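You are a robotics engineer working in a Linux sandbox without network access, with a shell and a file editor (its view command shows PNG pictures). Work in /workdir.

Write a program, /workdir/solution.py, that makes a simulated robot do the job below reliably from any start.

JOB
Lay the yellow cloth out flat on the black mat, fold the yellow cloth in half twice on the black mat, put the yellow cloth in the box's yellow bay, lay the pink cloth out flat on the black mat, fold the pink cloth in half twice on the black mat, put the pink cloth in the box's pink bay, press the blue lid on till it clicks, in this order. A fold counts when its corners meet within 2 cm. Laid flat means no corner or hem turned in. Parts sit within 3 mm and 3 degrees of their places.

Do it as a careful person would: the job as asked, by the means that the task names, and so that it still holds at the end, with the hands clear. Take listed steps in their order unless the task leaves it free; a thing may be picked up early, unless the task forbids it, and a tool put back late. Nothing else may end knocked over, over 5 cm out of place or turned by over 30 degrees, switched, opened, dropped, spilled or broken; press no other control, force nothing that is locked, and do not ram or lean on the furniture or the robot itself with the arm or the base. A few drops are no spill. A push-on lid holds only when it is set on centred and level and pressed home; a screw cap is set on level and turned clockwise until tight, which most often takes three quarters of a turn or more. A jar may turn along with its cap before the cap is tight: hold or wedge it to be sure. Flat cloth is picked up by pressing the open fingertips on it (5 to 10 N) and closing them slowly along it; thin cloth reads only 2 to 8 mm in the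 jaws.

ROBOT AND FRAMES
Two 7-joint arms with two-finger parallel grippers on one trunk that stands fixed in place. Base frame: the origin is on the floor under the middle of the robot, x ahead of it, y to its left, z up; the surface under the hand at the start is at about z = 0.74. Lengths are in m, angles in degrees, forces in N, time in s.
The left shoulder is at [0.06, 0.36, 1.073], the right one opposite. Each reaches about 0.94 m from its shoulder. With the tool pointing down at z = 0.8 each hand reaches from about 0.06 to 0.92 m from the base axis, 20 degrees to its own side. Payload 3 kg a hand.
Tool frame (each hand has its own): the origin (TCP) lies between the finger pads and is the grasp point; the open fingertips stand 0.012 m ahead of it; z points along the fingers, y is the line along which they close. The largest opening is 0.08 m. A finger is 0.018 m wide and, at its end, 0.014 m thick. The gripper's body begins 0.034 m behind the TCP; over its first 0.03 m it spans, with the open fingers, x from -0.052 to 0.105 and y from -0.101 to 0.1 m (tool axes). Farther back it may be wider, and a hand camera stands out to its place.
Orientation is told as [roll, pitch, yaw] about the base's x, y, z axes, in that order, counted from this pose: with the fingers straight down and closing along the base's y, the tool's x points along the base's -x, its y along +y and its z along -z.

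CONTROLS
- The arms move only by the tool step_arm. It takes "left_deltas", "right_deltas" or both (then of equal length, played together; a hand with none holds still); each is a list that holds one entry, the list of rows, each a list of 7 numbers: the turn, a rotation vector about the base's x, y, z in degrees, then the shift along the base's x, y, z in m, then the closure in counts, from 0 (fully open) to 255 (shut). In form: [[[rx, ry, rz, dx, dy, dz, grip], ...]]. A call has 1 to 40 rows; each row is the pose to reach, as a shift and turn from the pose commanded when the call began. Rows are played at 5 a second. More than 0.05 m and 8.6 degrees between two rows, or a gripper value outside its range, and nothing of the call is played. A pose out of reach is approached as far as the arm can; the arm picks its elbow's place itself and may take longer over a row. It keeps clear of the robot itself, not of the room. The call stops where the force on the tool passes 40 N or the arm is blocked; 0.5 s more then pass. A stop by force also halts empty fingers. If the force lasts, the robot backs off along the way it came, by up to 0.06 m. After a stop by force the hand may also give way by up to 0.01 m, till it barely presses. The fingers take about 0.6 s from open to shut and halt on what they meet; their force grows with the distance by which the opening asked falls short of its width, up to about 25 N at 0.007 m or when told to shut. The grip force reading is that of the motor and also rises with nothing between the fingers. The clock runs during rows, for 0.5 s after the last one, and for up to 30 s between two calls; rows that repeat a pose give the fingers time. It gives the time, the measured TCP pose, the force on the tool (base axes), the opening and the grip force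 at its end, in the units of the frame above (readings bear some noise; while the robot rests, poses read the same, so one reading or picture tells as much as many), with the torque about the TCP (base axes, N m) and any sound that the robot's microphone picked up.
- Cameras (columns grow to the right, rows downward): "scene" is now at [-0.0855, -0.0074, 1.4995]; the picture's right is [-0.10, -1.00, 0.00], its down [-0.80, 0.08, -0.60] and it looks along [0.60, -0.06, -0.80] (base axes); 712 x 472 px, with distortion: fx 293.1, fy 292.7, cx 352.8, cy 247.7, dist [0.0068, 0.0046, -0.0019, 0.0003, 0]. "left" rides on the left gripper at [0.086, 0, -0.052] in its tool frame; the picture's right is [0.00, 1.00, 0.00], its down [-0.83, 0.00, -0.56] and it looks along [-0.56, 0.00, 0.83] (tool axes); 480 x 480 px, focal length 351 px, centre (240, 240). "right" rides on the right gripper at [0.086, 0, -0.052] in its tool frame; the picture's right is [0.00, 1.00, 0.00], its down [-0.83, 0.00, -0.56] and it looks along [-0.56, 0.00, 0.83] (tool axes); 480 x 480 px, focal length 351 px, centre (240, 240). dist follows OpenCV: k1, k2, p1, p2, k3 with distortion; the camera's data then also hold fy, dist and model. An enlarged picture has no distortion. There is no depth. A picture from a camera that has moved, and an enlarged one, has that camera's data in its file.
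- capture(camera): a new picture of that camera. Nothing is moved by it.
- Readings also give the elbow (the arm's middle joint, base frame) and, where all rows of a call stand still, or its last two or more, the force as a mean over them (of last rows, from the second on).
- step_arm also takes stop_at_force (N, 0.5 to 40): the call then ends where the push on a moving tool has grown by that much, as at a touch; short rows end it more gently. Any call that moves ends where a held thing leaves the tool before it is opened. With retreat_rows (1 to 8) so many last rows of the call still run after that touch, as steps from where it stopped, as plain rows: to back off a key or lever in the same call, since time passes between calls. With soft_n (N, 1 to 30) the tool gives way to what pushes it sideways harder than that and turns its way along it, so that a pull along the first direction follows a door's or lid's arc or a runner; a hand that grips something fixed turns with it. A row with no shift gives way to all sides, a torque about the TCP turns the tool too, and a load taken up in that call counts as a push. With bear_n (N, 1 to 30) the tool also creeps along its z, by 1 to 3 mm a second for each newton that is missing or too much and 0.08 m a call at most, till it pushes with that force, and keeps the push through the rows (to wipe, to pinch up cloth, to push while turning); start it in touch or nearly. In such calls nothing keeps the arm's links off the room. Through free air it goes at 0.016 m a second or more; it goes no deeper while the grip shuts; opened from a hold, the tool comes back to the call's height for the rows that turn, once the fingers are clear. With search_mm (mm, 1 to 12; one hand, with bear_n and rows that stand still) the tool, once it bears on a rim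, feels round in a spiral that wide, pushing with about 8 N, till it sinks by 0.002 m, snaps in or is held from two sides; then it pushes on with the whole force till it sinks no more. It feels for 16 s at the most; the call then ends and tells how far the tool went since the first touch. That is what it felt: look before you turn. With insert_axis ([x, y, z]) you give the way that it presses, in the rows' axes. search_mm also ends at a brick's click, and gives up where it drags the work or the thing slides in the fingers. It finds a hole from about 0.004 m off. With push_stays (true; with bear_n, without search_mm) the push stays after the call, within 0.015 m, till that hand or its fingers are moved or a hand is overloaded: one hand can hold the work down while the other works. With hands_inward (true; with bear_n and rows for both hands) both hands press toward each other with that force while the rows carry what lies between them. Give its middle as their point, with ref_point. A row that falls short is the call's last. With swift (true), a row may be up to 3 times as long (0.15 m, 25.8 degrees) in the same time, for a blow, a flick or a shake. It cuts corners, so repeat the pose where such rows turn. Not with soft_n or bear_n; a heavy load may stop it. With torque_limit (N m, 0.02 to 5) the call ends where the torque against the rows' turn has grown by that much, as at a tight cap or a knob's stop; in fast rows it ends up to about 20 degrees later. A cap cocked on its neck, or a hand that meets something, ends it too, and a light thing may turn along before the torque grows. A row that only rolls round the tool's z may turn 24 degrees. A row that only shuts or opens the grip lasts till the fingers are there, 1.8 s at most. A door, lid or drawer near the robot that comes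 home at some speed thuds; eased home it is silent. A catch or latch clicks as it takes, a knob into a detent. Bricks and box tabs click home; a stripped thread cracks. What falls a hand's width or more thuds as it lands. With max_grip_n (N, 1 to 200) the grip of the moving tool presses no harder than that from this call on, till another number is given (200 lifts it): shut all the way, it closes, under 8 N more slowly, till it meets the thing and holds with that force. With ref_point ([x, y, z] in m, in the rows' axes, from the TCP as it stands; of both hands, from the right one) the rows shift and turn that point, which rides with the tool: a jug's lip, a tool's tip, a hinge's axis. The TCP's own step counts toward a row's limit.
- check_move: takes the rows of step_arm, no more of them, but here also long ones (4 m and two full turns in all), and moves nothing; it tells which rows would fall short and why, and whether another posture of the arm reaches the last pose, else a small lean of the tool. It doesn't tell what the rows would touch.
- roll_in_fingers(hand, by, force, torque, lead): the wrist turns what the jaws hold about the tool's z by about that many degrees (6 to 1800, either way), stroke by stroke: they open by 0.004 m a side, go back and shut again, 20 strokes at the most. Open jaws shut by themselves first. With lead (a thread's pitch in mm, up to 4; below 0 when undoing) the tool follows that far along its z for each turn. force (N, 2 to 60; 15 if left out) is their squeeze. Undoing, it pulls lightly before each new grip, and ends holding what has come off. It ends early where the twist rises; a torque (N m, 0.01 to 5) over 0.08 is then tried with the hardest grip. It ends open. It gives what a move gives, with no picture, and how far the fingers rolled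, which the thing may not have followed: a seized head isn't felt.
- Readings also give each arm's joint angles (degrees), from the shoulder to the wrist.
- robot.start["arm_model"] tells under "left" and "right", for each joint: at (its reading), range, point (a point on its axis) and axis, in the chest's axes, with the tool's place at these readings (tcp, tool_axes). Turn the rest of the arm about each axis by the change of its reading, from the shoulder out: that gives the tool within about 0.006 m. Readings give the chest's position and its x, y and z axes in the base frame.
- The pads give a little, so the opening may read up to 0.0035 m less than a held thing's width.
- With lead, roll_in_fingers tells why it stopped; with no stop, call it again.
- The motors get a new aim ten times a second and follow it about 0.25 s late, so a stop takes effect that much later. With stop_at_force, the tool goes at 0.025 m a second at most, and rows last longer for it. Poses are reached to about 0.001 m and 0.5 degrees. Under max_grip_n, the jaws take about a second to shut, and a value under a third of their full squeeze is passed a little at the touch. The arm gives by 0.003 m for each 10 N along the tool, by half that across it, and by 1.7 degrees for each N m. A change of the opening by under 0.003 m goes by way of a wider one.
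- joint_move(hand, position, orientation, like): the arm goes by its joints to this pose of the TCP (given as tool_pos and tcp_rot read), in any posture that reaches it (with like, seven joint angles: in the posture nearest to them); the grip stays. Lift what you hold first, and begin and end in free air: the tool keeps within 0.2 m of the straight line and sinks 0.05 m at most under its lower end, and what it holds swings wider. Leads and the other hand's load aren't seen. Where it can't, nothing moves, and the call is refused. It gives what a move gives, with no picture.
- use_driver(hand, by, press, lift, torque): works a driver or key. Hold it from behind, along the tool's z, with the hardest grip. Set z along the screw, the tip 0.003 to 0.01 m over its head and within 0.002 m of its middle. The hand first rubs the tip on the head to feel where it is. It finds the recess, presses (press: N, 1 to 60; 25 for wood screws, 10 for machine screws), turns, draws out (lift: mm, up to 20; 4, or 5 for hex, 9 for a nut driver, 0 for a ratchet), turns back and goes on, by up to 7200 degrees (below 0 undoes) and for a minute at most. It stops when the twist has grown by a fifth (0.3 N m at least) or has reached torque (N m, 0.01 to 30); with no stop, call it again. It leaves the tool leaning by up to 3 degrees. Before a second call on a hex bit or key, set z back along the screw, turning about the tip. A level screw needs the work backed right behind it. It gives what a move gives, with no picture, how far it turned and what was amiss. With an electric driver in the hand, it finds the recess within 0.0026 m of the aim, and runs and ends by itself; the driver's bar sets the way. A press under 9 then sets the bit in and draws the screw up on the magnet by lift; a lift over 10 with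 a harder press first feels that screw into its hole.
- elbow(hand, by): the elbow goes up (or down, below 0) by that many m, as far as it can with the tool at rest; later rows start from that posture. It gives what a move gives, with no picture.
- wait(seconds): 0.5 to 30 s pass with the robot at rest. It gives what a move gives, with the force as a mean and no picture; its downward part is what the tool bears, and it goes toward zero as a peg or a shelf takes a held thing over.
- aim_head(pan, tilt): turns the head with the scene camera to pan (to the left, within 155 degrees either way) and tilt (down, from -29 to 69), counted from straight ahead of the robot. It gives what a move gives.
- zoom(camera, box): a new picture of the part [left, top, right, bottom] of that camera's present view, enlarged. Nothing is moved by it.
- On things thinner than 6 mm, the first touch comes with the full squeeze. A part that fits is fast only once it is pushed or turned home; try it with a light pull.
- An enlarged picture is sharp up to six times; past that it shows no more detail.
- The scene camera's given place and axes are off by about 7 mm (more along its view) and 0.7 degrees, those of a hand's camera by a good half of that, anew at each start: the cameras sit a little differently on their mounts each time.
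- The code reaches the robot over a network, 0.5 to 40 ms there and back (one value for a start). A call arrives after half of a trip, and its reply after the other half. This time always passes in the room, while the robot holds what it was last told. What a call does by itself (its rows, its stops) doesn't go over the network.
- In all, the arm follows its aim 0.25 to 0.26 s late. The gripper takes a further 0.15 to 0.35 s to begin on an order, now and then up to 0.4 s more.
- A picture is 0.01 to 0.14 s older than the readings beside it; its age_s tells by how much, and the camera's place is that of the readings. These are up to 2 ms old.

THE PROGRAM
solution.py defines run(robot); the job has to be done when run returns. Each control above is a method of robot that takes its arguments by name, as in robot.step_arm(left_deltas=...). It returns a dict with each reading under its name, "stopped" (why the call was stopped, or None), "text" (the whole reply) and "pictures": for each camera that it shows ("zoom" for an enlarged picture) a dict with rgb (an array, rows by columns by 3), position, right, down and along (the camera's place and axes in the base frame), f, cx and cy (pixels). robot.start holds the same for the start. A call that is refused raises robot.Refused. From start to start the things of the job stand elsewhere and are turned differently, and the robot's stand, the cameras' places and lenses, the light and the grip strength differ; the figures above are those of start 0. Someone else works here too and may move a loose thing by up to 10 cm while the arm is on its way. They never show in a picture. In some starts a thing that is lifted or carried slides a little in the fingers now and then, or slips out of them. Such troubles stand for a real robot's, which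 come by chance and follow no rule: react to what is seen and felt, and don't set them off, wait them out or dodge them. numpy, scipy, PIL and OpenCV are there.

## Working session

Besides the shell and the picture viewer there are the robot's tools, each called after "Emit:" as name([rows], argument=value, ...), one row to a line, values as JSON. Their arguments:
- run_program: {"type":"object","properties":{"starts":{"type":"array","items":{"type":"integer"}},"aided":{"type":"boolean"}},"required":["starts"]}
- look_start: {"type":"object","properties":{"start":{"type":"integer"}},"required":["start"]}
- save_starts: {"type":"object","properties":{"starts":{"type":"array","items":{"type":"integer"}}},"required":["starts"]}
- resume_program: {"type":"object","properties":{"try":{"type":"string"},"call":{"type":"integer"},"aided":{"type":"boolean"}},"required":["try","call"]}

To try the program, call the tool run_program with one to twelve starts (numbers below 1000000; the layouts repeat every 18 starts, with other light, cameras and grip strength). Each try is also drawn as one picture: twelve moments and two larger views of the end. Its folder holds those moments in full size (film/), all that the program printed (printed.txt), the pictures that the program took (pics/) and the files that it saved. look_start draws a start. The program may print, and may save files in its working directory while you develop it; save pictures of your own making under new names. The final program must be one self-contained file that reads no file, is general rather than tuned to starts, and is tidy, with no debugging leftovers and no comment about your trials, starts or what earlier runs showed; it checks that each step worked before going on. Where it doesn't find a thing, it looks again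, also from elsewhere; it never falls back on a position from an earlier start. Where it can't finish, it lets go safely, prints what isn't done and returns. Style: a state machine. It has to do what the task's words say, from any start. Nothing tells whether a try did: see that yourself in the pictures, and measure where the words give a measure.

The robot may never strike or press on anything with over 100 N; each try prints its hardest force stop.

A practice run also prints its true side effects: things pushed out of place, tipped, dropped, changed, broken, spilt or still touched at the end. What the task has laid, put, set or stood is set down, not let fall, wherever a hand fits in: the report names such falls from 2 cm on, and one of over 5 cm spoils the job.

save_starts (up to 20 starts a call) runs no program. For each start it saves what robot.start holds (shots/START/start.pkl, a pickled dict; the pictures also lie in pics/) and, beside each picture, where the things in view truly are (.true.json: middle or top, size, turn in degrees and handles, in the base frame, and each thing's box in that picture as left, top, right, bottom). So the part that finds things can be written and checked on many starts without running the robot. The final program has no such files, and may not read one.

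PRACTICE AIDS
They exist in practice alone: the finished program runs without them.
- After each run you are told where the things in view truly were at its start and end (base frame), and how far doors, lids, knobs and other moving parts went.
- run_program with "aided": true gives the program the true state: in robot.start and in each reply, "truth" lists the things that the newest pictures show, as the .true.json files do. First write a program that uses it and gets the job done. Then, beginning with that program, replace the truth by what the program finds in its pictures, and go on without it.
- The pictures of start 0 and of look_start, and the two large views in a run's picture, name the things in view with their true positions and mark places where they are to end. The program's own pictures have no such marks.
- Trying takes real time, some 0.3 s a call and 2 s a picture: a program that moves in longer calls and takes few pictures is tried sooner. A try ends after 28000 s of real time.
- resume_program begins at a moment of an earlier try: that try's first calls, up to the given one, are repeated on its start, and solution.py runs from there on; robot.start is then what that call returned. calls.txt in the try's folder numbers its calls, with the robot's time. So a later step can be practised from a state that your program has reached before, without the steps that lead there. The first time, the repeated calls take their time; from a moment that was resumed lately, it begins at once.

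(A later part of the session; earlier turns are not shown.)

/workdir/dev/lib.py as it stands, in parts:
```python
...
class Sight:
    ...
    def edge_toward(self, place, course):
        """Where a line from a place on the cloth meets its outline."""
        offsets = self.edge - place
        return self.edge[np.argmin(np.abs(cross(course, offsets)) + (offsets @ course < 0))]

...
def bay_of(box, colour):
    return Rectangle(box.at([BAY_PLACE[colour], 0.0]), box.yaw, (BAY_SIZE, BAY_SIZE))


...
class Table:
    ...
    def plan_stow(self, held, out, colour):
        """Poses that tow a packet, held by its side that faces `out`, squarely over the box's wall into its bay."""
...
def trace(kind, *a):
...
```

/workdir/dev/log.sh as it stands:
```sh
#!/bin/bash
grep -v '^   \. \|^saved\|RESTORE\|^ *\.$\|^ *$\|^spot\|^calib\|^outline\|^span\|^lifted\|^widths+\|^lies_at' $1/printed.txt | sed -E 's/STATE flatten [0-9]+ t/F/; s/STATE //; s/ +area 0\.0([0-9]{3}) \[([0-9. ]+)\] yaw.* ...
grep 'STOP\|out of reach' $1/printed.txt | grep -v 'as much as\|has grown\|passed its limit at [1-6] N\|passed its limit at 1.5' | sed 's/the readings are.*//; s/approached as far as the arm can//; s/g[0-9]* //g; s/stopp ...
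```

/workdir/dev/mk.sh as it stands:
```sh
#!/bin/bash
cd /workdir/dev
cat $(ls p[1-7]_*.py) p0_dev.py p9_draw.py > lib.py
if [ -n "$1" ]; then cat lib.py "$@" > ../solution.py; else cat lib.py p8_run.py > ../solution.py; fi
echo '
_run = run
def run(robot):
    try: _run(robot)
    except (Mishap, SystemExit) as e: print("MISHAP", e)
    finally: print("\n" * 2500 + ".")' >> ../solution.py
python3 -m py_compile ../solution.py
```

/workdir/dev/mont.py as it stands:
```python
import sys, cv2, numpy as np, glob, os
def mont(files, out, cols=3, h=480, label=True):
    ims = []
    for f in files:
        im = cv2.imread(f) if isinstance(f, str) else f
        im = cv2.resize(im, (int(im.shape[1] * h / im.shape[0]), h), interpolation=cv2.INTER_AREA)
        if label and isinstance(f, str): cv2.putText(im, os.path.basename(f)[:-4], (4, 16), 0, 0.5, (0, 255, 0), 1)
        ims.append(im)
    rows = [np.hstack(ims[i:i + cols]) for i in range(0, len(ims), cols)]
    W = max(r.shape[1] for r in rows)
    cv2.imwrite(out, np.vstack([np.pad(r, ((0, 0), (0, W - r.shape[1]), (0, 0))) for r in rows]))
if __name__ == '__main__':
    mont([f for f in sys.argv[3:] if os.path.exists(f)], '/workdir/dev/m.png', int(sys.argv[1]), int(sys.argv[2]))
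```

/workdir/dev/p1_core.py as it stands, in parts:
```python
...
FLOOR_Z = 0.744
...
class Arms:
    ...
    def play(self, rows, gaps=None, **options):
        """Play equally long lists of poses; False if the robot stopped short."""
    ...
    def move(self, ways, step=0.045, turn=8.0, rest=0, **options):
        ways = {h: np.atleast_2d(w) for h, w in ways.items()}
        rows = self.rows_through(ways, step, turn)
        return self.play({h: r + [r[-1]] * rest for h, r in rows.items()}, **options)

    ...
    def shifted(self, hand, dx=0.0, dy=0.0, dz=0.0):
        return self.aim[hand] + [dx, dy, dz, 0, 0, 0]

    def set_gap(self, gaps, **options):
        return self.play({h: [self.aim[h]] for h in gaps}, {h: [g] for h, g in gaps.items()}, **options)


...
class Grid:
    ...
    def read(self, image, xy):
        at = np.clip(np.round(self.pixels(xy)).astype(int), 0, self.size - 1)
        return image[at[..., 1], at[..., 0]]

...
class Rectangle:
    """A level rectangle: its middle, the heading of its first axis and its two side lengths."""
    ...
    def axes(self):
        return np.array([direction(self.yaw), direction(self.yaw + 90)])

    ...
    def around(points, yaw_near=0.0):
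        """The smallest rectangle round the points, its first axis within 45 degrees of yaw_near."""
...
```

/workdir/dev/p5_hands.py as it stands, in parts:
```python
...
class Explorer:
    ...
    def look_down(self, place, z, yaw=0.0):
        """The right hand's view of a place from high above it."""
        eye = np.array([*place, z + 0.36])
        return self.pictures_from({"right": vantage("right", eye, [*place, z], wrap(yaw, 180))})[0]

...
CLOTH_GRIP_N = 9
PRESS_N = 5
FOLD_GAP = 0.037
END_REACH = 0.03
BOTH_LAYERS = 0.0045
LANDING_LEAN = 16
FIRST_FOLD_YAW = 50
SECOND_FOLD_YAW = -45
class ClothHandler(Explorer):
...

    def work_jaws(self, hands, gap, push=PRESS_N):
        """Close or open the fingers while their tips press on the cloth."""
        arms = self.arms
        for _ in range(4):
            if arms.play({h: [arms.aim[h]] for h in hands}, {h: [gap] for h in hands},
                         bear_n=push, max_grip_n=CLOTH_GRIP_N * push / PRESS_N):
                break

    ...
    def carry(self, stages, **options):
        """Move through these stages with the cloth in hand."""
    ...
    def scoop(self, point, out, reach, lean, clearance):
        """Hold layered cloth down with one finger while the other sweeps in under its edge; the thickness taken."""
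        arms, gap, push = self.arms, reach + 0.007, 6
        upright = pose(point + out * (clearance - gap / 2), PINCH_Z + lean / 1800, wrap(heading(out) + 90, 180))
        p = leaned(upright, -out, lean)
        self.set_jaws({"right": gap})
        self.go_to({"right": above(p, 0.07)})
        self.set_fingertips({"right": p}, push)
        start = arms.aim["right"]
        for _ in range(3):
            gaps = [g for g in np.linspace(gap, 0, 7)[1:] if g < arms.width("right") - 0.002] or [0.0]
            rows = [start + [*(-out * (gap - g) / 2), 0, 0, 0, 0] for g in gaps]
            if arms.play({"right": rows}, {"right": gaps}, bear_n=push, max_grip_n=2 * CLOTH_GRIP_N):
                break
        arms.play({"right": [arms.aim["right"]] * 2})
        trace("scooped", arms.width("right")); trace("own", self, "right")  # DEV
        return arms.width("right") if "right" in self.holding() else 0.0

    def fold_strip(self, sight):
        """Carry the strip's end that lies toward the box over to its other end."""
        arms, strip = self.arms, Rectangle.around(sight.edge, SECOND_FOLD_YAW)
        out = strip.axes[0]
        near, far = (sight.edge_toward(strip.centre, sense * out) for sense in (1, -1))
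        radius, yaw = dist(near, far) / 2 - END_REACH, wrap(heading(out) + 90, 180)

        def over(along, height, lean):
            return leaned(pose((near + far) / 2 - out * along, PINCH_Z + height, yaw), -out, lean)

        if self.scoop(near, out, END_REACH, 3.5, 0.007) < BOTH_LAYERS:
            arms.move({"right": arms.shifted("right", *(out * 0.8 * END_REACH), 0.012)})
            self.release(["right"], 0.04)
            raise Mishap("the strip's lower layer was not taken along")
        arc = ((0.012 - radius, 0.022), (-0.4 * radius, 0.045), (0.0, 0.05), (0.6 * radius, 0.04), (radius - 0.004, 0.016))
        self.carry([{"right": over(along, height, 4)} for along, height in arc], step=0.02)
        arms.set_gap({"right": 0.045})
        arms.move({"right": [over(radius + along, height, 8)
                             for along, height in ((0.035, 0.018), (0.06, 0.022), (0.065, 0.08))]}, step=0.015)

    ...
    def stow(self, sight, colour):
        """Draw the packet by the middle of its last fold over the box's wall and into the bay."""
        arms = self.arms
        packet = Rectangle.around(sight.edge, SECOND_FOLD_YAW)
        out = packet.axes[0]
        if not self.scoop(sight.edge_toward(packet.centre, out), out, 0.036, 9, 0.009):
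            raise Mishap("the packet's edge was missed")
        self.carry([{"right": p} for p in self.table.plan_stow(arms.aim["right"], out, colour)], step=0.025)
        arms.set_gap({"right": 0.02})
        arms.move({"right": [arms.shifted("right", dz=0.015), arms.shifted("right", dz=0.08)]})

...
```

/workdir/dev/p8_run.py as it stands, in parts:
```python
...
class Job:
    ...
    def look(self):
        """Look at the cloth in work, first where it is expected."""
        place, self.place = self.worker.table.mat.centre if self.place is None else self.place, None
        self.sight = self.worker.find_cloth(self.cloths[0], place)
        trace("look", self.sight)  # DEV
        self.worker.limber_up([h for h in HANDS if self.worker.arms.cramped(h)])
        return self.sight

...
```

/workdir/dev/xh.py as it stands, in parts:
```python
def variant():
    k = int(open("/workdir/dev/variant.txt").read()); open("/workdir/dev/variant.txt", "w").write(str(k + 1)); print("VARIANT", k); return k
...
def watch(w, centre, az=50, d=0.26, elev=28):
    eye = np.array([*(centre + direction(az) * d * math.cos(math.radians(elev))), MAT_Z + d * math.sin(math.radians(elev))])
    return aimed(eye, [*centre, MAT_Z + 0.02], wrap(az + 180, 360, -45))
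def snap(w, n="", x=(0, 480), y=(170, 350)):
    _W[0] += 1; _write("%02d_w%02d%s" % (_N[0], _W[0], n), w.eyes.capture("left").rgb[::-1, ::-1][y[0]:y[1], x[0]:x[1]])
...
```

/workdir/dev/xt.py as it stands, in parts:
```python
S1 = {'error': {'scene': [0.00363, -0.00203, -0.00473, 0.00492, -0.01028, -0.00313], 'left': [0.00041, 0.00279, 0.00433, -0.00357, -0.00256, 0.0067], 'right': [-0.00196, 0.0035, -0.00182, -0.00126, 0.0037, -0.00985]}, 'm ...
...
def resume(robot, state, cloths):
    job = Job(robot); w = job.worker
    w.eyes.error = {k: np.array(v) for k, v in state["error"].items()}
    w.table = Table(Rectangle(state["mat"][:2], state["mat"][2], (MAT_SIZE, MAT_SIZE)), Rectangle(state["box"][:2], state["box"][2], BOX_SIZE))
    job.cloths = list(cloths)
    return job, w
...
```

View /workdir/dev/m.png

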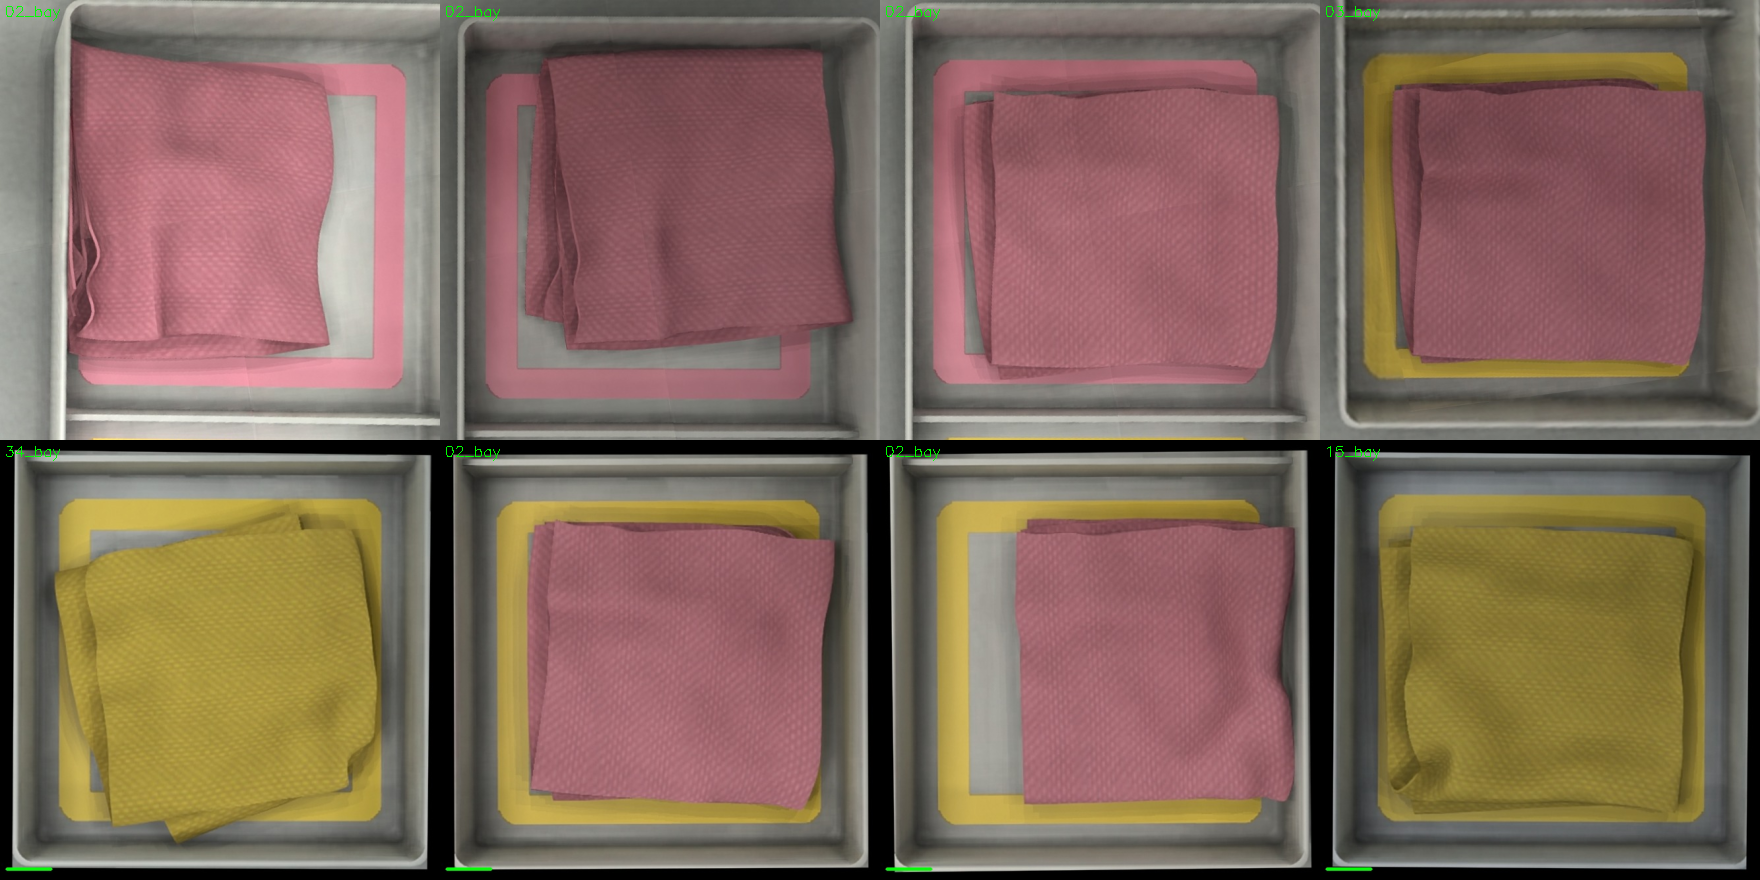

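```bash
cd /workdir/dev; grep -v '^   \. \|^ *$' ../runs/079_start1/printed.txt | head -8; python3 - <<'EOF'
def sub(f, a, b, n=1):
    s = open(f).read(); assert s.count(a) >= 1, (f, a[:60]); open(f, "w").write(s.replace(a, b, n))
sub("p5_hands.py", "(radius - 0.004, 0.016))", "(radius + OVERSHOOT[0], 0.016))")
sub("p5_hands.py", "out, 0.036, 9, 0.009)", "out, *STOW_SCOOP)")
sub("p5_hands.py", "END_REACH = 0.03\n", "END_REACH = 0.03\nOVERSHOOT = [0.004]\nSTOW_SCOOP = [0.036, 9, 0.009]\n")
EOF
cat > e48.py <<'EOF'
VAR = [(0.004, (0.032, 3.5, 0.007)), (0.004, (0.040, 3.5, 0.007)), (0.008, (0.028, 3.5, 0.007)), (0.006, (0.036, 6, 0.007))]
def run(robot):
    global parked
    job, w = resume(robot, S1, ["pink"]); v = VAR[variant()]; print(v); OVERSHOOT[0] = v[0]; STOW_SCOOP[:] = v[1]; arms = w.arms
    s = job.look(); w.fold_strip(s); s = job.look(); trace("shape", "packet", s)
    packet = Rectangle.around(s.edge, SECOND_FOLD_YAW); out = packet.axes[0]; near = s.edge_toward(packet.centre, out)
    old = parked; parked = lambda h: watch(w, near - out * 0.03, elev=20) if h == "left" else old(h)
    w.scoop(near, out, *STOW_SCOOP); snap(w, x=(100, 480))
    plan = w.table.plan_stow(arms.aim["right"], out, "pink")
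    w.carry([{"right": p} for p in plan[:4]], step=0.025); snap(w, x=(0, 380))
    w.carry([{"right": p} for p in plan[4:]], step=0.025)
    arms.set_gap({"right": 0.02})
    arms.move({"right": [arms.shifted("right", dz=0.015), arms.shifted("right", dz=0.08)]})
    parked = old
    bay = bay_of(w.table.box, "pink"); view = w.look_down(bay.centre, FLOOR_Z, bay.yaw); trace("inbay", w, view, bay)
EOF
echo 0 > variant.txt; ./mk.sh p8_run.py xt.py xh.py e48.py
```

```text
VARIANT 1
saved 01_sight real 3
scooped 0.0076
saved 02_inbay real 67
                                                                                                                                                                                                                                                                                                                                                                                                                                                                                                                                                                                                                                                                                                                                                                                                                                                                                                                                                                                                                                                                                                                                                                                                                                                                                                                                                                                                                                                                                                                                                                                                                                                                                                                                                                                                                                                                                                                                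                                                                                                                                                                                                                                                                                                                                                                                                                                                                                                                                                                                                                                                                    .
```

Emit:
resume_program(try="056_start1", call=254)

```text
start 1: the program ran to its end; ended at 348 s after 44 calls; force stops 0; side effects: none; picture: runs/094_start1/film.png
truly, at the start (base frame, m): yellow cloth middle [0.449, 0.402, 0.761]; black mat top [0.545, 0.07, 0.742], turned -90.0 degrees; box's yellow bay top [0.467, -0.205, 0.744], turned -90.0 degrees; pink cloth middle [0.72, 0.404, 0.755]; box's pink bay top [0.642, -0.205, 0.744], turned -90.0 degrees; blue lid middle [0.555, -0.412, 0.757], turned -93.0 degrees; grey wipe box middle [0.555, -0.205, 0.76], turned -90.0 degrees; folded work t-shirt middle [0.575, 0.728, 0.769], turned -89.0 degrees; folded work t-shirt middle [0.571, 0.718, 0.749], turned -91.0 degrees
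truly, at the end (base frame, m): yellow cloth middle [0.449, 0.402, 0.761]; black mat top [0.545, 0.07, 0.742], turned -90.0 degrees; box's yellow bay top [0.467, -0.205, 0.744], turned -90.0 degrees; pink cloth middle [0.644, -0.212, 0.75]; box's pink bay top [0.642, -0.205, 0.744], turned -90.0 degrees; blue lid middle [0.555, -0.412, 0.757], turned -93.0 degrees; grey wipe box middle [0.555, -0.205, 0.76], turned -90.0 degrees; folded work t-shirt middle [0.575, 0.728, 0.769], turned -89.0 degrees; folded work t-shirt middle [0.571, 0.718, 0.749], turned -91.0 degrees




























































































































































































































































































































































































































































































































































































































































































































































































































































































































































































































































































































































































































































































































































































































































































































































































































































































































































































































































































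





































































































































































































































































































































































































































































































































































































































































































.
```

Emit:
resume_program(try="056_start1", call=254)

```text
start 1: the program ran to its end; ended at 340 s after 44 calls; force stops 0; side effects: none; picture: runs/095_start1/film.png
truly, at the start (base frame, m): yellow cloth middle [0.449, 0.402, 0.761]; black mat top [0.545, 0.07, 0.742], turned -90.0 degrees; box's yellow bay top [0.467, -0.205, 0.744], turned -90.0 degrees; pink cloth middle [0.72, 0.404, 0.755]; box's pink bay top [0.642, -0.205, 0.744], turned -90.0 degrees; blue lid middle [0.555, -0.412, 0.757], turned -93.0 degrees; grey wipe box middle [0.555, -0.205, 0.76], turned -90.0 degrees; folded work t-shirt middle [0.575, 0.728, 0.769], turned -89.0 degrees; folded work t-shirt middle [0.571, 0.718, 0.749], turned -91.0 degrees
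truly, at the end (base frame, m): yellow cloth middle [0.449, 0.402, 0.761]; black mat top [0.545, 0.07, 0.742], turned -90.0 degrees; box's yellow bay top [0.467, -0.205, 0.744], turned -90.0 degrees; pink cloth middle [0.645, -0.221, 0.75]; box's pink bay top [0.642, -0.205, 0.744], turned -90.0 degrees; blue lid middle [0.555, -0.412, 0.757], turned -93.0 degrees; grey wipe box middle [0.555, -0.205, 0.76], turned -90.0 degrees; folded work t-shirt middle [0.575, 0.728, 0.769], turned -89.0 degrees; folded work t-shirt middle [0.571, 0.718, 0.749], turned -91.0 degrees




























































































































































































































































































































































































































































































































































































































































































































































































































































































































































































































































































































































































































































































































































































































































































































































































































































































































































































































































































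





































































































































































































































































































































































































































































































































































































































































































.
```

Emit:
resume_program(try="056_start1", call=254)

```text
start 1: the program ran to its end; ended at 340 s after 44 calls; force stops 0; side effects: none; picture: runs/096_start1/film.png
truly, at the start (base frame, m): yellow cloth middle [0.449, 0.402, 0.761]; black mat top [0.545, 0.07, 0.742], turned -90.0 degrees; box's yellow bay top [0.467, -0.205, 0.744], turned -90.0 degrees; pink cloth middle [0.72, 0.404, 0.755]; box's pink bay top [0.642, -0.205, 0.744], turned -90.0 degrees; blue lid middle [0.555, -0.412, 0.757], turned -93.0 degrees; grey wipe box middle [0.555, -0.205, 0.76], turned -90.0 degrees; folded work t-shirt middle [0.575, 0.728, 0.769], turned -89.0 degrees; folded work t-shirt middle [0.571, 0.718, 0.749], turned -91.0 degrees
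truly, at the end (base frame, m): yellow cloth middle [0.449, 0.402, 0.761]; black mat top [0.545, 0.07, 0.742], turned -90.0 degrees; box's yellow bay top [0.467, -0.205, 0.744], turned -90.0 degrees; pink cloth middle [0.637, -0.213, 0.749]; box's pink bay top [0.642, -0.205, 0.744], turned -90.0 degrees; blue lid middle [0.555, -0.412, 0.757], turned -93.0 degrees; grey wipe box middle [0.555, -0.205, 0.76], turned -90.0 degrees; folded work t-shirt middle [0.575, 0.728, 0.769], turned -89.0 degrees; folded work t-shirt middle [0.571, 0.718, 0.749], turned -91.0 degrees



























































































































































































































































































































































































































































































































































































































































































































































































































































































































































































































































































































































































































































































































































































































































































































































































































































































































































































































































































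






































































































































































































































































































































































































































































































































































































































































































.
```

```bash
cd /workdir/dev; rm -f m.png; F=""; for d in $(ls -d ../runs/* | tail -3); do ./log.sh $d; grep '^ *area' $d/printed.txt | tail -1; F="$F $(ls -tr $d/*.jpg | grep -v own)"; done; python3 mont.py 4 300 $F
```

```text
VARIANT 0;(4, (32, 3.5, 7));a319;scooped 66;a161;scooped 39;

   area 0.0161 [0.1313 0.1285] yaw -38 fill 0.955 at [0.479 0.122]
VARIANT 1;(4, (4, 3.5, 7));a319;scooped 64;a159;scooped 63;

   area 0.0159 [0.1285 0.1284] yaw -38 fill 0.962 at [0.48  0.121]
VARIANT 2;(8, (28, 3.5, 7));a319;scooped 59;a162;scooped 102;

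   area 0.0162 [0.1321 0.1278] yaw -38 fill 0.961 at [0.478 0.123]
```

View /workdir/dev/m.png

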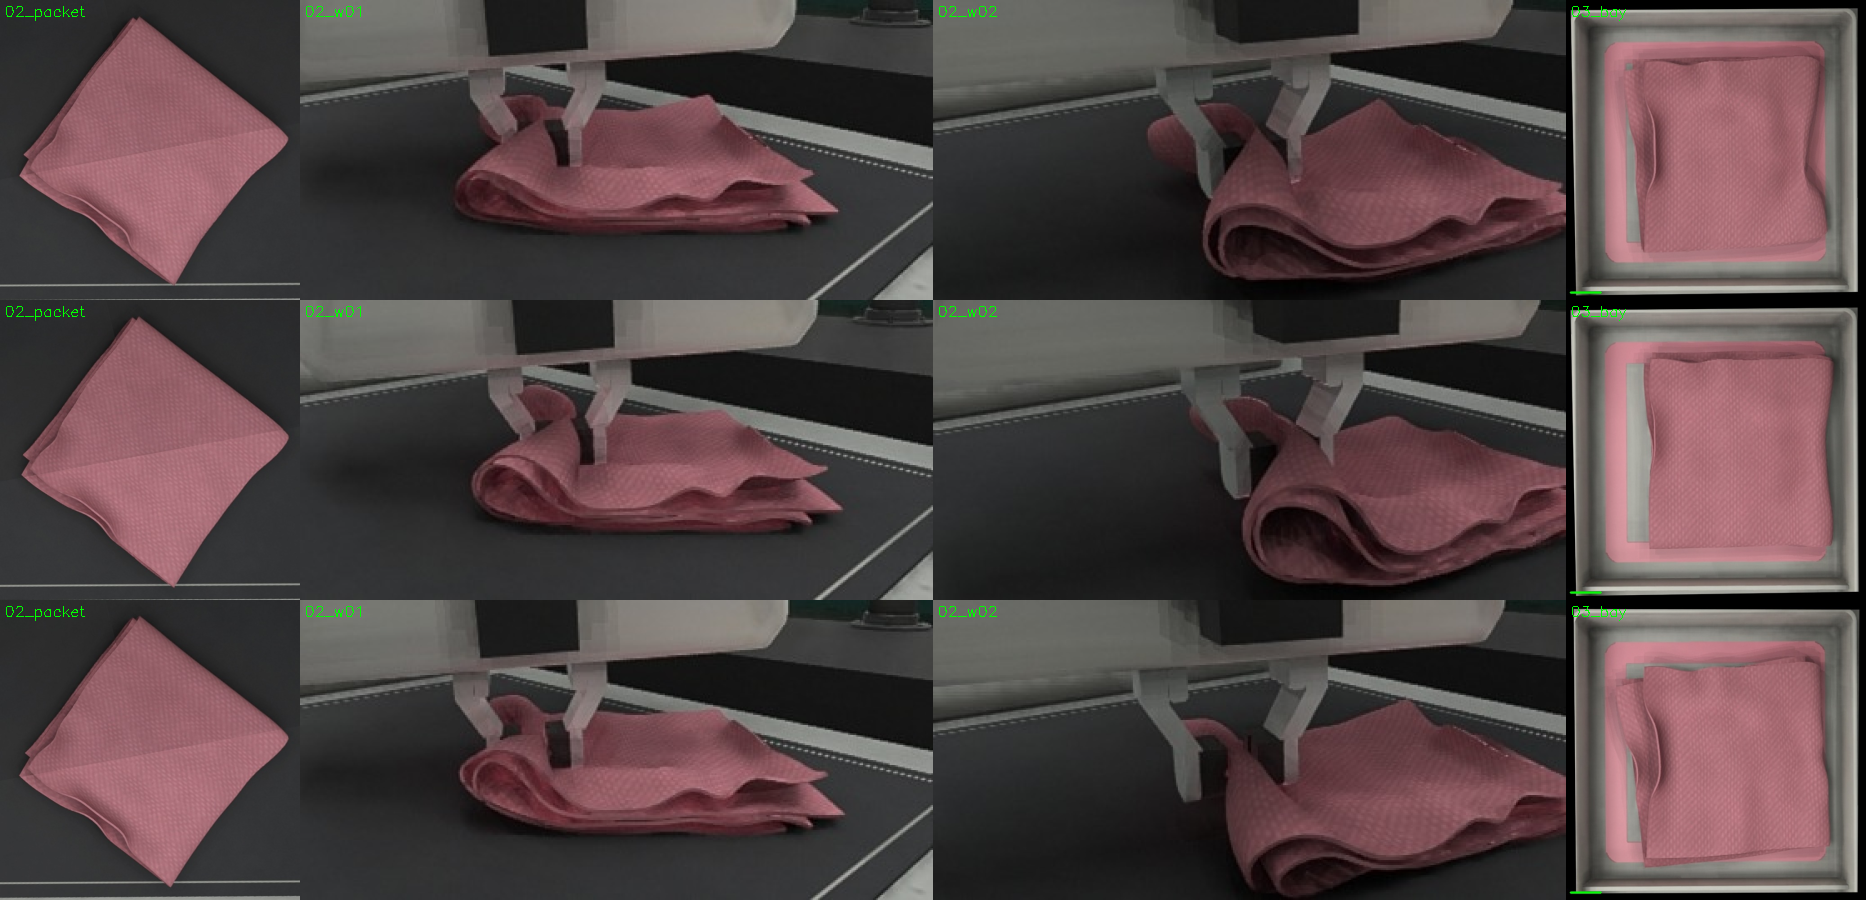

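```bash
cd /workdir/dev; sed -i 's/^VAR = .*/VAR = [(0.002, (0.044, 3.5, 0.007)), (0.0, (0.041, 3.5, 0.007)), (0.004, (0.042, 3.5, 0.007))]/' e48.py; sed -i 's/^STOW_HEIGHTS = .*/STOW_HEIGHTS = ((-0.23, 0.015), (-0.18, 0.035), (-0.125, 0.07), (-0.065, 0.07), (-0.022, 0.06), (0.013, 0.045), (0.031, 0.028))/' p4_plan.py; echo 0 > variant.txt; ./mk.sh p8_run.py xt.py xh.py e48.py; sed -i 's/finally: print("\\n" \* 2500 + ".")/finally: print("\\n" * 2500 + ".")/' mk.sh
```

```text
(no output)
```

Emit:
resume_program(try="056_start1", call=254)

```text
start 1: the program ran to its end; ended at 343 s after 44 calls; force stops 0; side effects: none; picture: runs/097_start1/film.png
truly, at the start (base frame, m): yellow cloth middle [0.449, 0.402, 0.761]; black mat top [0.545, 0.07, 0.742], turned -90.0 degrees; box's yellow bay top [0.467, -0.205, 0.744], turned -90.0 degrees; pink cloth middle [0.72, 0.404, 0.755]; box's pink bay top [0.642, -0.205, 0.744], turned -90.0 degrees; blue lid middle [0.555, -0.412, 0.757], turned -93.0 degrees; grey wipe box middle [0.555, -0.205, 0.76], turned -90.0 degrees; folded work t-shirt middle [0.575, 0.728, 0.769], turned -89.0 degrees; folded work t-shirt middle [0.571, 0.718, 0.749], turned -91.0 degrees
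truly, at the end (base frame, m): yellow cloth middle [0.449, 0.402, 0.761]; black mat top [0.545, 0.07, 0.742], turned -90.0 degrees; box's yellow bay top [0.467, -0.205, 0.744], turned -90.0 degrees; pink cloth middle [0.645, -0.214, 0.751]; box's pink bay top [0.642, -0.205, 0.744], turned -90.0 degrees; blue lid middle [0.555, -0.412, 0.757], turned -93.0 degrees; grey wipe box middle [0.555, -0.205, 0.76], turned -90.0 degrees; folded work t-shirt middle [0.575, 0.728, 0.769], turned -89.0 degrees; folded work t-shirt middle [0.571, 0.718, 0.749], turned -91.0 degrees



























































































































































































































































































































































































































































































































































































































































































































































































































































































































































































































































































































































































































































































































































































































































































































































































































































































































































































































































































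






































































































































































































































































































































































































































































































































































































































































































.
```

Emit:
resume_program(try="056_start1", call=254)

```text
start 1: the program ran to its end; ended at 340 s after 44 calls; force stops 0; side effects: none; picture: runs/098_start1/film.png
truly, at the start (base frame, m): yellow cloth middle [0.449, 0.402, 0.761]; black mat top [0.545, 0.07, 0.742], turned -90.0 degrees; box's yellow bay top [0.467, -0.205, 0.744], turned -90.0 degrees; pink cloth middle [0.72, 0.404, 0.755]; box's pink bay top [0.642, -0.205, 0.744], turned -90.0 degrees; blue lid middle [0.555, -0.412, 0.757], turned -93.0 degrees; grey wipe box middle [0.555, -0.205, 0.76], turned -90.0 degrees; folded work t-shirt middle [0.575, 0.728, 0.769], turned -89.0 degrees; folded work t-shirt middle [0.571, 0.718, 0.749], turned -91.0 degrees
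truly, at the end (base frame, m): yellow cloth middle [0.449, 0.402, 0.761]; black mat top [0.545, 0.07, 0.742], turned -90.0 degrees; box's yellow bay top [0.467, -0.205, 0.744], turned -90.0 degrees; pink cloth middle [0.649, -0.214, 0.751]; box's pink bay top [0.642, -0.205, 0.744], turned -90.0 degrees; blue lid middle [0.555, -0.412, 0.757], turned -93.0 degrees; grey wipe box middle [0.555, -0.205, 0.76], turned -90.0 degrees; folded work t-shirt middle [0.575, 0.728, 0.769], turned -89.0 degrees; folded work t-shirt middle [0.571, 0.718, 0.749], turned -91.0 degrees



























































































































































































































































































































































































































































































































































































































































































































































































































































































































































































































































































































































































































































































































































































































































































































































































































































































































































































































































































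






































































































































































































































































































































































































































































































































































































































































































.
```

Emit:
resume_program(try="056_start1", call=254)

```text
start 1: the program ran to its end; ended at 347 s after 44 calls; force stops 0; side effects: none; picture: runs/099_start1/film.png
truly, at the start (base frame, m): yellow cloth middle [0.449, 0.402, 0.761]; black mat top [0.545, 0.07, 0.742], turned -90.0 degrees; box's yellow bay top [0.467, -0.205, 0.744], turned -90.0 degrees; pink cloth middle [0.72, 0.404, 0.755]; box's pink bay top [0.642, -0.205, 0.744], turned -90.0 degrees; blue lid middle [0.555, -0.412, 0.757], turned -93.0 degrees; grey wipe box middle [0.555, -0.205, 0.76], turned -90.0 degrees; folded work t-shirt middle [0.575, 0.728, 0.769], turned -89.0 degrees; folded work t-shirt middle [0.571, 0.718, 0.749], turned -91.0 degrees
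truly, at the end (base frame, m): yellow cloth middle [0.449, 0.402, 0.761]; black mat top [0.545, 0.07, 0.742], turned -90.0 degrees; box's yellow bay top [0.467, -0.205, 0.744], turned -90.0 degrees; pink cloth middle [0.645, -0.216, 0.75]; box's pink bay top [0.642, -0.205, 0.744], turned -90.0 degrees; blue lid middle [0.555, -0.412, 0.757], turned -93.0 degrees; grey wipe box middle [0.555, -0.205, 0.76], turned -90.0 degrees; folded work t-shirt middle [0.575, 0.728, 0.769], turned -89.0 degrees; folded work t-shirt middle [0.571, 0.718, 0.749], turned -91.0 degrees




























































































































































































































































































































































































































































































































































































































































































































































































































































































































































































































































































































































































































































































































































































































































































































































































































































































































































































































































































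





































































































































































































































































































































































































































































































































































































































































































.
```

```bash
cd /workdir/dev; rm -f m.png; F=""; for d in $(ls -d ../runs/* | tail -3); do ./log.sh $d; grep '^ *area' $d/printed.txt | tail -1; F="$F $(ls -tr $d/*.jpg | grep -v 'own\|w02')"; done; python3 mont.py 3 340 $F
```

```text
VARIANT 0;(2, (44, 3.5, 7));a319;scooped 59;a159;scooped 139;

   area 0.0159 [0.128  0.1272] yaw -38 fill 0.974 at [0.481 0.121]
VARIANT 1;(, (41, 3.5, 7));a319;scooped 84;a161;scooped 5;

   area 0.0161 [0.1296 0.1289] yaw -37 fill 0.962 at [0.481 0.12 ]
VARIANT 2;(4, (42, 3.5, 7));a319;scooped 62;a159;scooped 124;

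   area 0.0159 [0.1292 0.1279] yaw -38 fill 0.965 at [0.48  0.121]
```

View /workdir/dev/m.png

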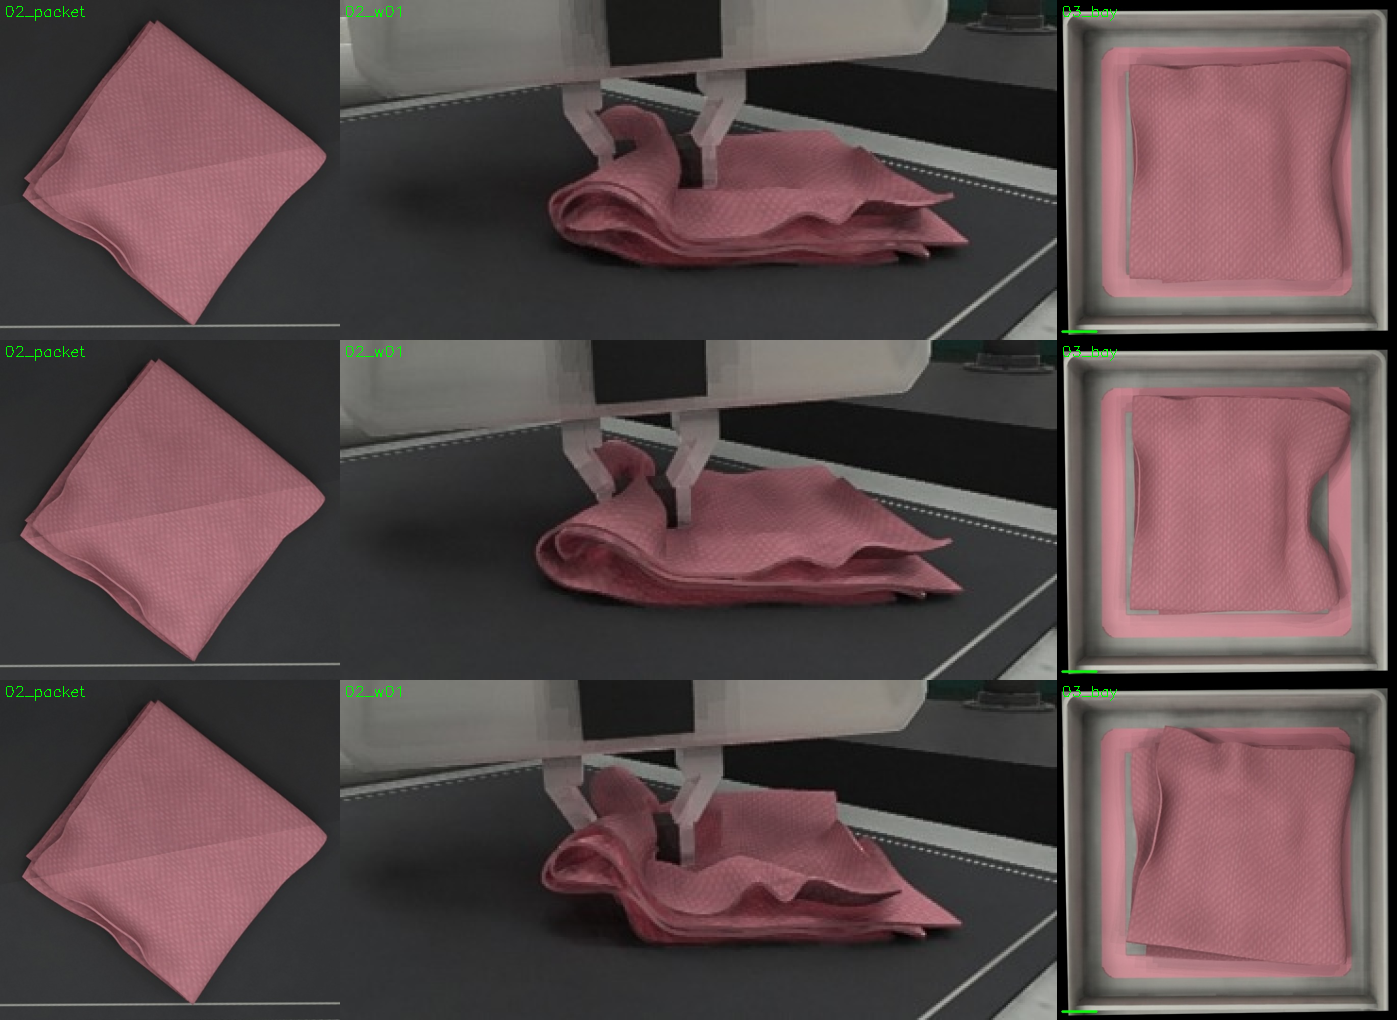

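```bash
cd /workdir/runs; for r in 099 097 098 094; do echo $r; grep '^   \. \|scooped' ${r}_start1/printed.txt | tail -$([ $r = 099 ] && echo 13 || echo 11) | head -9 | sed 's/L .*R \[/R [/; s/e\[.*\] {/{/' | cut -c1-190; done
```

```text
099
   . t=316.1 r54 R [0.565, -0.046, 1.03] [25, 33, 0] F[0, 0, 0] w0.0797 g0 {'swift': True} 
   . t=320.6 r64 R [0.565, -0.047, 1.031] [25, 33, 0] F[0, 0, 0] w0.0491 g0 {'max_grip_n': 200} 
   . t=324.2 r69 R [0.517, 0.094, 0.822] [4, 0, 52] F[0, 0, -1] w0.0491 g0 {'swift': True} 
   . t=325.6 r71 R [0.516, 0.094, 0.758] [4, 0, 52] F[-1, 0, 0] w0.0491 g0 e[0.25, -0.16, 1.24]  
   . t=326.7 r74 R [0.516, 0.094, 0.756] [3, 0, 51] F[-3, -2, 7] w0.0489 g0 {'bear_n': 6} 
   . t=328.6 r81 R [0.499, 0.108, 0.757] [4, 0, 52] F[2, -2, 6] w0.0183 g4 {'bear_n': 6, 'max_grip_n': 18} 
   . t=329.6 r85 R [0.499, 0.108, 0.757] [4, 0, 52] F[3, -3, 7] w0.0124 g14 e[0.25, -0.16, 1.25]  
scooped 0.0124
   . t=331.1 r94 R [0.553, 0.126, 0.769] [0, 0, 76] F[0, 0, 1] w0.0064 g16 e[0.27, -0.15, 1.21]  
097
   . t=324.4 r73 R [0.518, 0.093, 0.822] [4, 0, 52] F[0, -1, 0] w0.0509 g0 {'swift': True} 
   . t=325.8 r77 R [0.516, 0.093, 0.758] [4, 0, 52] F[-1, 0, 0] w0.0509 g0 e[0.25, -0.16, 1.24]  
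   . t=326.9 r80 R [0.516, 0.093, 0.756] [3, 0, 52] F[-3, -2, 6] w0.0506 g0 {'bear_n': 6} 
   . t=328.6 r90 R [0.496, 0.109, 0.756] [3, 0, 52] F[0, -2, 5] w0.0312 g0 {'bear_n': 6, 'max_grip_n': 18} 
   . t=329.5 r95 R [0.494, 0.111, 0.757] [4, 0, 52] F[-3, 0, 6] w0.0139 g4 e[0.25, -0.15, 1.24]  
scooped 0.0139
   . t=331.5 r109 R [0.552, 0.126, 0.769] [0, 0, 76] F[1, 0, 1] w0.0057 g17 e[0.27, -0.15, 1.22]  
   . t=337.7 r142 R [0.642, -0.24, 0.766] [0, 0, 0] F[0, 0, 0] w0.0054 g16 e[0.3, -0.25, 1.27]  
   . t=338.8 r147 R [0.642, -0.24, 0.765] [0, 0, 0] F[0, -1, 0] w0.0206 g0 e[0.3, -0.25, 1.27]  
098
   . t=321.7 r68 R [0.518, 0.093, 0.822] [3, 0, 53] F[0, 0, -1] w0.0482 g0 {'swift': True} 
   . t=323.0 r71 R [0.516, 0.093, 0.758] [3, 0, 53] F[0, 0, 1] w0.0482 g0 e[0.25, -0.16, 1.24]  
   . t=324.1 r74 R [0.516, 0.093, 0.756] [3, 0, 53] F[-4, -3, 8] w0.0476 g0 {'bear_n': 6} 
   . t=325.8 r81 R [0.497, 0.108, 0.756] [4, 0, 53] F[0, 0, 6] w0.0287 g0 {'bear_n': 6, 'max_grip_n': 18} 
   . t=327.6 r92 R [0.497, 0.108, 0.757] [4, 0, 53] F[0, -1, 8] w0.0050 g37 e[0.24, -0.15, 1.24]  
scooped 0.005
   . t=329.3 r104 R [0.554, 0.123, 0.769] [0, 0, 76] F[0, 0, 0] w0.0049 g18 e[0.27, -0.15, 1.22]  
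   . t=335.2 r136 R [0.643, -0.24, 0.765] [0, 0, 0] F[0, 0, 0] w0.0049 g18 e[0.3, -0.25, 1.27]  
   . t=336.3 r140 R [0.643, -0.24, 0.765] [0, 0, 0] F[1, 1, 1] w0.0203 g0 e[0.3, -0.25, 1.27]  
094
   . t=323.7 r60 R [0.521, 0.092, 0.823] [3, 0, 52] F[0, -1, 0] w0.0388 g0 {'swift': True} 
   . t=325.0 r62 R [0.52, 0.09, 0.759] [4, 0, 52] F[0, 0, 0] w0.0388 g0 e[0.25, -0.16, 1.24]  
   . t=326.1 r65 R [0.52, 0.091, 0.756] [3, 0, 52] F[0, -2, 5] w0.0388 g0 {'bear_n': 6} 
   . t=328.4 r74 R [0.506, 0.103, 0.757] [3, 0, 52] F[0, -2, 8] w0.0035 g39 {'bear_n': 6, 'max_grip_n': 18} 
   . t=329.8 r77 R [0.506, 0.103, 0.757] [3, 0, 52] F[2, -1, 6] w0.0039 g18 e[0.25, -0.15, 1.24]  
scooped 0.0039
   . t=331.3 r85 R [0.56, 0.118, 0.768] [0, 0, 76] F[0, 1, 0] w0.0037 g17 e[0.27, -0.16, 1.22]  
   . t=338.0 r115 R [0.641, -0.249, 0.763] [0, 0, 0] F[0, 0, 1] w0.0036 g17 e[0.3, -0.26, 1.27]  
   . t=343.5 r133 R [0.641, -0.249, 0.762] [0, 0, 0] F[0, 0, 1] w0.0207 g0 e[0.3, -0.26, 1.27]  
```

```bash
cd /workdir/dev; python3 - <<'EOF'
def sub(f, a, b, n=1):
    s = open(f).read(); assert s.count(a) >= 1, (f, a[:60]); open(f, "w").write(s.replace(a, b, n))
def cut(f, a, b, new=""):
    s = open(f).read(); i = s.index(a); j = s.index(b, i) if b else len(s); open(f, "w").write(s[:i] + new + s[j:])
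cut("p5_hands.py", '''        start = arms.aim["right"]
        for _ in range(3):
            gaps''', '''        trace("scooped"''', '''        start = arms.aim["right"]
        gaps = list(np.linspace(gap, 0.012, round(gap / 0.005)))
        rows = [start + [*(-out * (gap - g) / 2), 0, 0, 0, 0] for g in gaps + [0.008]]
        arms.play({"right": rows}, {"right": gaps[1:] + [0.012] * 2}, bear_n=push)
        self.work_jaws(["right"], 0.0, push, 2 * CLOTH_GRIP_N)
''')
sub("p5_hands.py", "def work_jaws(self, hands, gap, push=PRESS_N):", "def work_jaws(self, hands, gap, push=PRESS_N, squeeze=CLOTH_GRIP_N):")
sub("p5_hands.py", '''            if arms.play({h: [arms.aim[h]] for h in hands}, {h: [gap] for h in hands},
                         bear_n=push, max_grip_n=CLOTH_GRIP_N * push / PRESS_N):''', '''            if arms.play({h: [arms.aim[h]] for h in hands}, {h: [gap] for h in hands}, bear_n=push, max_grip_n=squeeze):''')
sub("e48.py", "out = packet.axes[0]; near", "out = -packet.axes[1] if v[2] else packet.axes[0]; near")
sub("e48.py", "near - out * 0.03, elev=20)", "near - out * 0.03, elev=20, az=140 if v[2] else 50)")
EOF
sed -i 's/^VAR = .*/VAR = [(0.001, (0.036, 4.5, 0.007), 1), (0.001, (0.042, 3.5, 0.007), 0), (0.001, (0.032, 4.5, 0.007), 1)]/' e48.py;  echo 0 > variant.txt; ./mk.sh p8_run.py xt.py xh.py e48.py
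```

```text
(no output)
```

Emit:
resume_program(try="056_start1", call=254)

```text
start 1: the program ran to its end; ended at 344 s after 44 calls; force stops 0; side effects: none; picture: runs/100_start1/film.png
truly, at the start (base frame, m): yellow cloth middle [0.449, 0.402, 0.761]; black mat top [0.545, 0.07, 0.742], turned -90.0 degrees; box's yellow bay top [0.467, -0.205, 0.744], turned -90.0 degrees; pink cloth middle [0.72, 0.404, 0.755]; box's pink bay top [0.642, -0.205, 0.744], turned -90.0 degrees; blue lid middle [0.555, -0.412, 0.757], turned -93.0 degrees; grey wipe box middle [0.555, -0.205, 0.76], turned -90.0 degrees; folded work t-shirt middle [0.575, 0.728, 0.769], turned -89.0 degrees; folded work t-shirt middle [0.571, 0.718, 0.749], turned -91.0 degrees
truly, at the end (base frame, m): black mat top [0.545, 0.07, 0.742], turned -90.0 degrees; box's yellow bay top [0.467, -0.205, 0.744], turned -90.0 degrees; pink cloth middle [0.639, -0.199, 0.75]; box's pink bay top [0.642, -0.205, 0.744], turned -90.0 degrees; blue lid middle [0.555, -0.412, 0.757], turned -93.0 degrees; grey wipe box middle [0.555, -0.205, 0.76], turned -90.0 degrees

















































































































































































































































































































































































































































































































































































































































































































































































































































































































































































































































































































































































































































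
















































































































































































































































































































































































































































































































































































































































































































































































































































































































































































































































































































































































































































































































































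.
```

Emit:
resume_program(try="056_start1", call=254)

```text
start 1: the program ran to its end; ended at 345 s after 44 calls; force stops 0; side effects: none; picture: runs/101_start1/film.png
truly, at the start (base frame, m): yellow cloth middle [0.449, 0.402, 0.761]; black mat top [0.545, 0.07, 0.742], turned -90.0 degrees; box's yellow bay top [0.467, -0.205, 0.744], turned -90.0 degrees; pink cloth middle [0.72, 0.404, 0.755]; box's pink bay top [0.642, -0.205, 0.744], turned -90.0 degrees; blue lid middle [0.555, -0.412, 0.757], turned -93.0 degrees; grey wipe box middle [0.555, -0.205, 0.76], turned -90.0 degrees; folded work t-shirt middle [0.575, 0.728, 0.769], turned -89.0 degrees; folded work t-shirt middle [0.571, 0.718, 0.749], turned -91.0 degrees
truly, at the end (base frame, m): yellow cloth middle [0.449, 0.402, 0.761]; black mat top [0.545, 0.07, 0.742], turned -90.0 degrees; box's yellow bay top [0.467, -0.205, 0.744], turned -90.0 degrees; pink cloth middle [0.644, -0.201, 0.749]; box's pink bay top [0.642, -0.205, 0.744], turned -90.0 degrees; blue lid middle [0.555, -0.412, 0.757], turned -93.0 degrees; grey wipe box middle [0.555, -0.205, 0.76], turned -90.0 degrees; folded work t-shirt middle [0.575, 0.728, 0.769], turned -89.0 degrees; folded work t-shirt middle [0.571, 0.718, 0.749], turned -91.0 degrees












































































































































































































































































































































































































































































































































































































































































































































































































































































































































































































































































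





















































































































































































































































































































































































































































































































































































































































































































































































































































































































































































































































































































































































































































































































































































































































































































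.
```

```bash
cd /workdir/dev; rm -f m.png; F=""; for d in $(ls -d ../runs/* | tail -2); do ./log.sh $d; grep '^ *area' $d/printed.txt | tail -1; grep -B3 scooped $d/printed.txt | sed 's/L .*R \[/R [/; s/e\[.*\] {/{/' | cut -c1-150; F="$F $(ls -tr $d/*.jpg | grep -v 'own')"; done; python3 mont.py 4 300 $F
```

```text
VARIANT 0;(1, (36, 4.5, 7), 1);a319;scooped 62;a161;scooped 35;

   area 0.0161 [0.13   0.1285] yaw -38 fill 0.965 at [0.481 0.12 ]
   . t=303.3 r16 R [0.629, 0.002, 0.756] [3, 0, 50] F[-4, -1, 6] w0.0366 g0 {'bear_n': 6} 
   . t=305.4 r23 R [0.619, 0.01, 0.756] [4, 0, 50] F[2, -2, 5] w0.0109 g0 {'bear_n': 6} 
   . t=306.5 r27 R [0.619, 0.01, 0.756] [4, 0, 50] F[2, -3, 6] w0.0062 g22 {'bear_n': 6, 'max_grip_n': 18} 
scooped 0.0062
--
   . t=325.2 r62 R [0.448, 0.081, 0.757] [4, 0, -38] F[0, -2, 6] w0.0431 g0 {'bear_n': 6} 
   . t=327.8 r71 R [0.46, 0.094, 0.757] [5, 0, -38] F[0, -3, 4] w0.0119 g1 {'bear_n': 6} 
   . t=329.6 r80 R [0.46, 0.096, 0.757] [4, 0, -38] F[0, -1, 6] w0.0035 g17 {'bear_n': 6, 'max_grip_n': 18} 
scooped 0.0035
VARIANT 1;(1, (42, 3.5, 7), 0);a319;scooped 61;a159;scooped 106;

   area 0.0159 [0.1288 0.1277] yaw -38 fill 0.968 at [0.481 0.12 ]
   . t=304.6 r17 R [0.629, 0.001, 0.756] [3, 0, 50] F[-3, -1, 5] w0.0365 g0 {'bear_n': 6} 
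   . t=307.2 r24 R [0.618, 0.011, 0.756] [4, 0, 50] F[0, 0, 5] w0.0119 g1 {'bear_n': 6} 
   . t=308.1 r26 R [0.618, 0.01, 0.756] [4, 0, 50] F[2, -1, 7] w0.0061 g19 {'bear_n': 6, 'max_grip_n': 18} 
scooped 0.0061
--
   . t=327.1 r67 R [0.517, 0.091, 0.756] [3, 0, 52] F[-4, -3, 8] w0.0490 g0 {'bear_n': 6} 
   . t=330.0 r77 R [0.503, 0.104, 0.757] [3, 0, 52] F[4, -2, 4] w0.0124 g4 {'bear_n': 6} 
   . t=330.9 r80 R [0.502, 0.104, 0.757] [3, 0, 52] F[2, 0, 5] w0.0106 g15 {'bear_n': 6, 'max_grip_n': 18} 
scooped 0.0106
```

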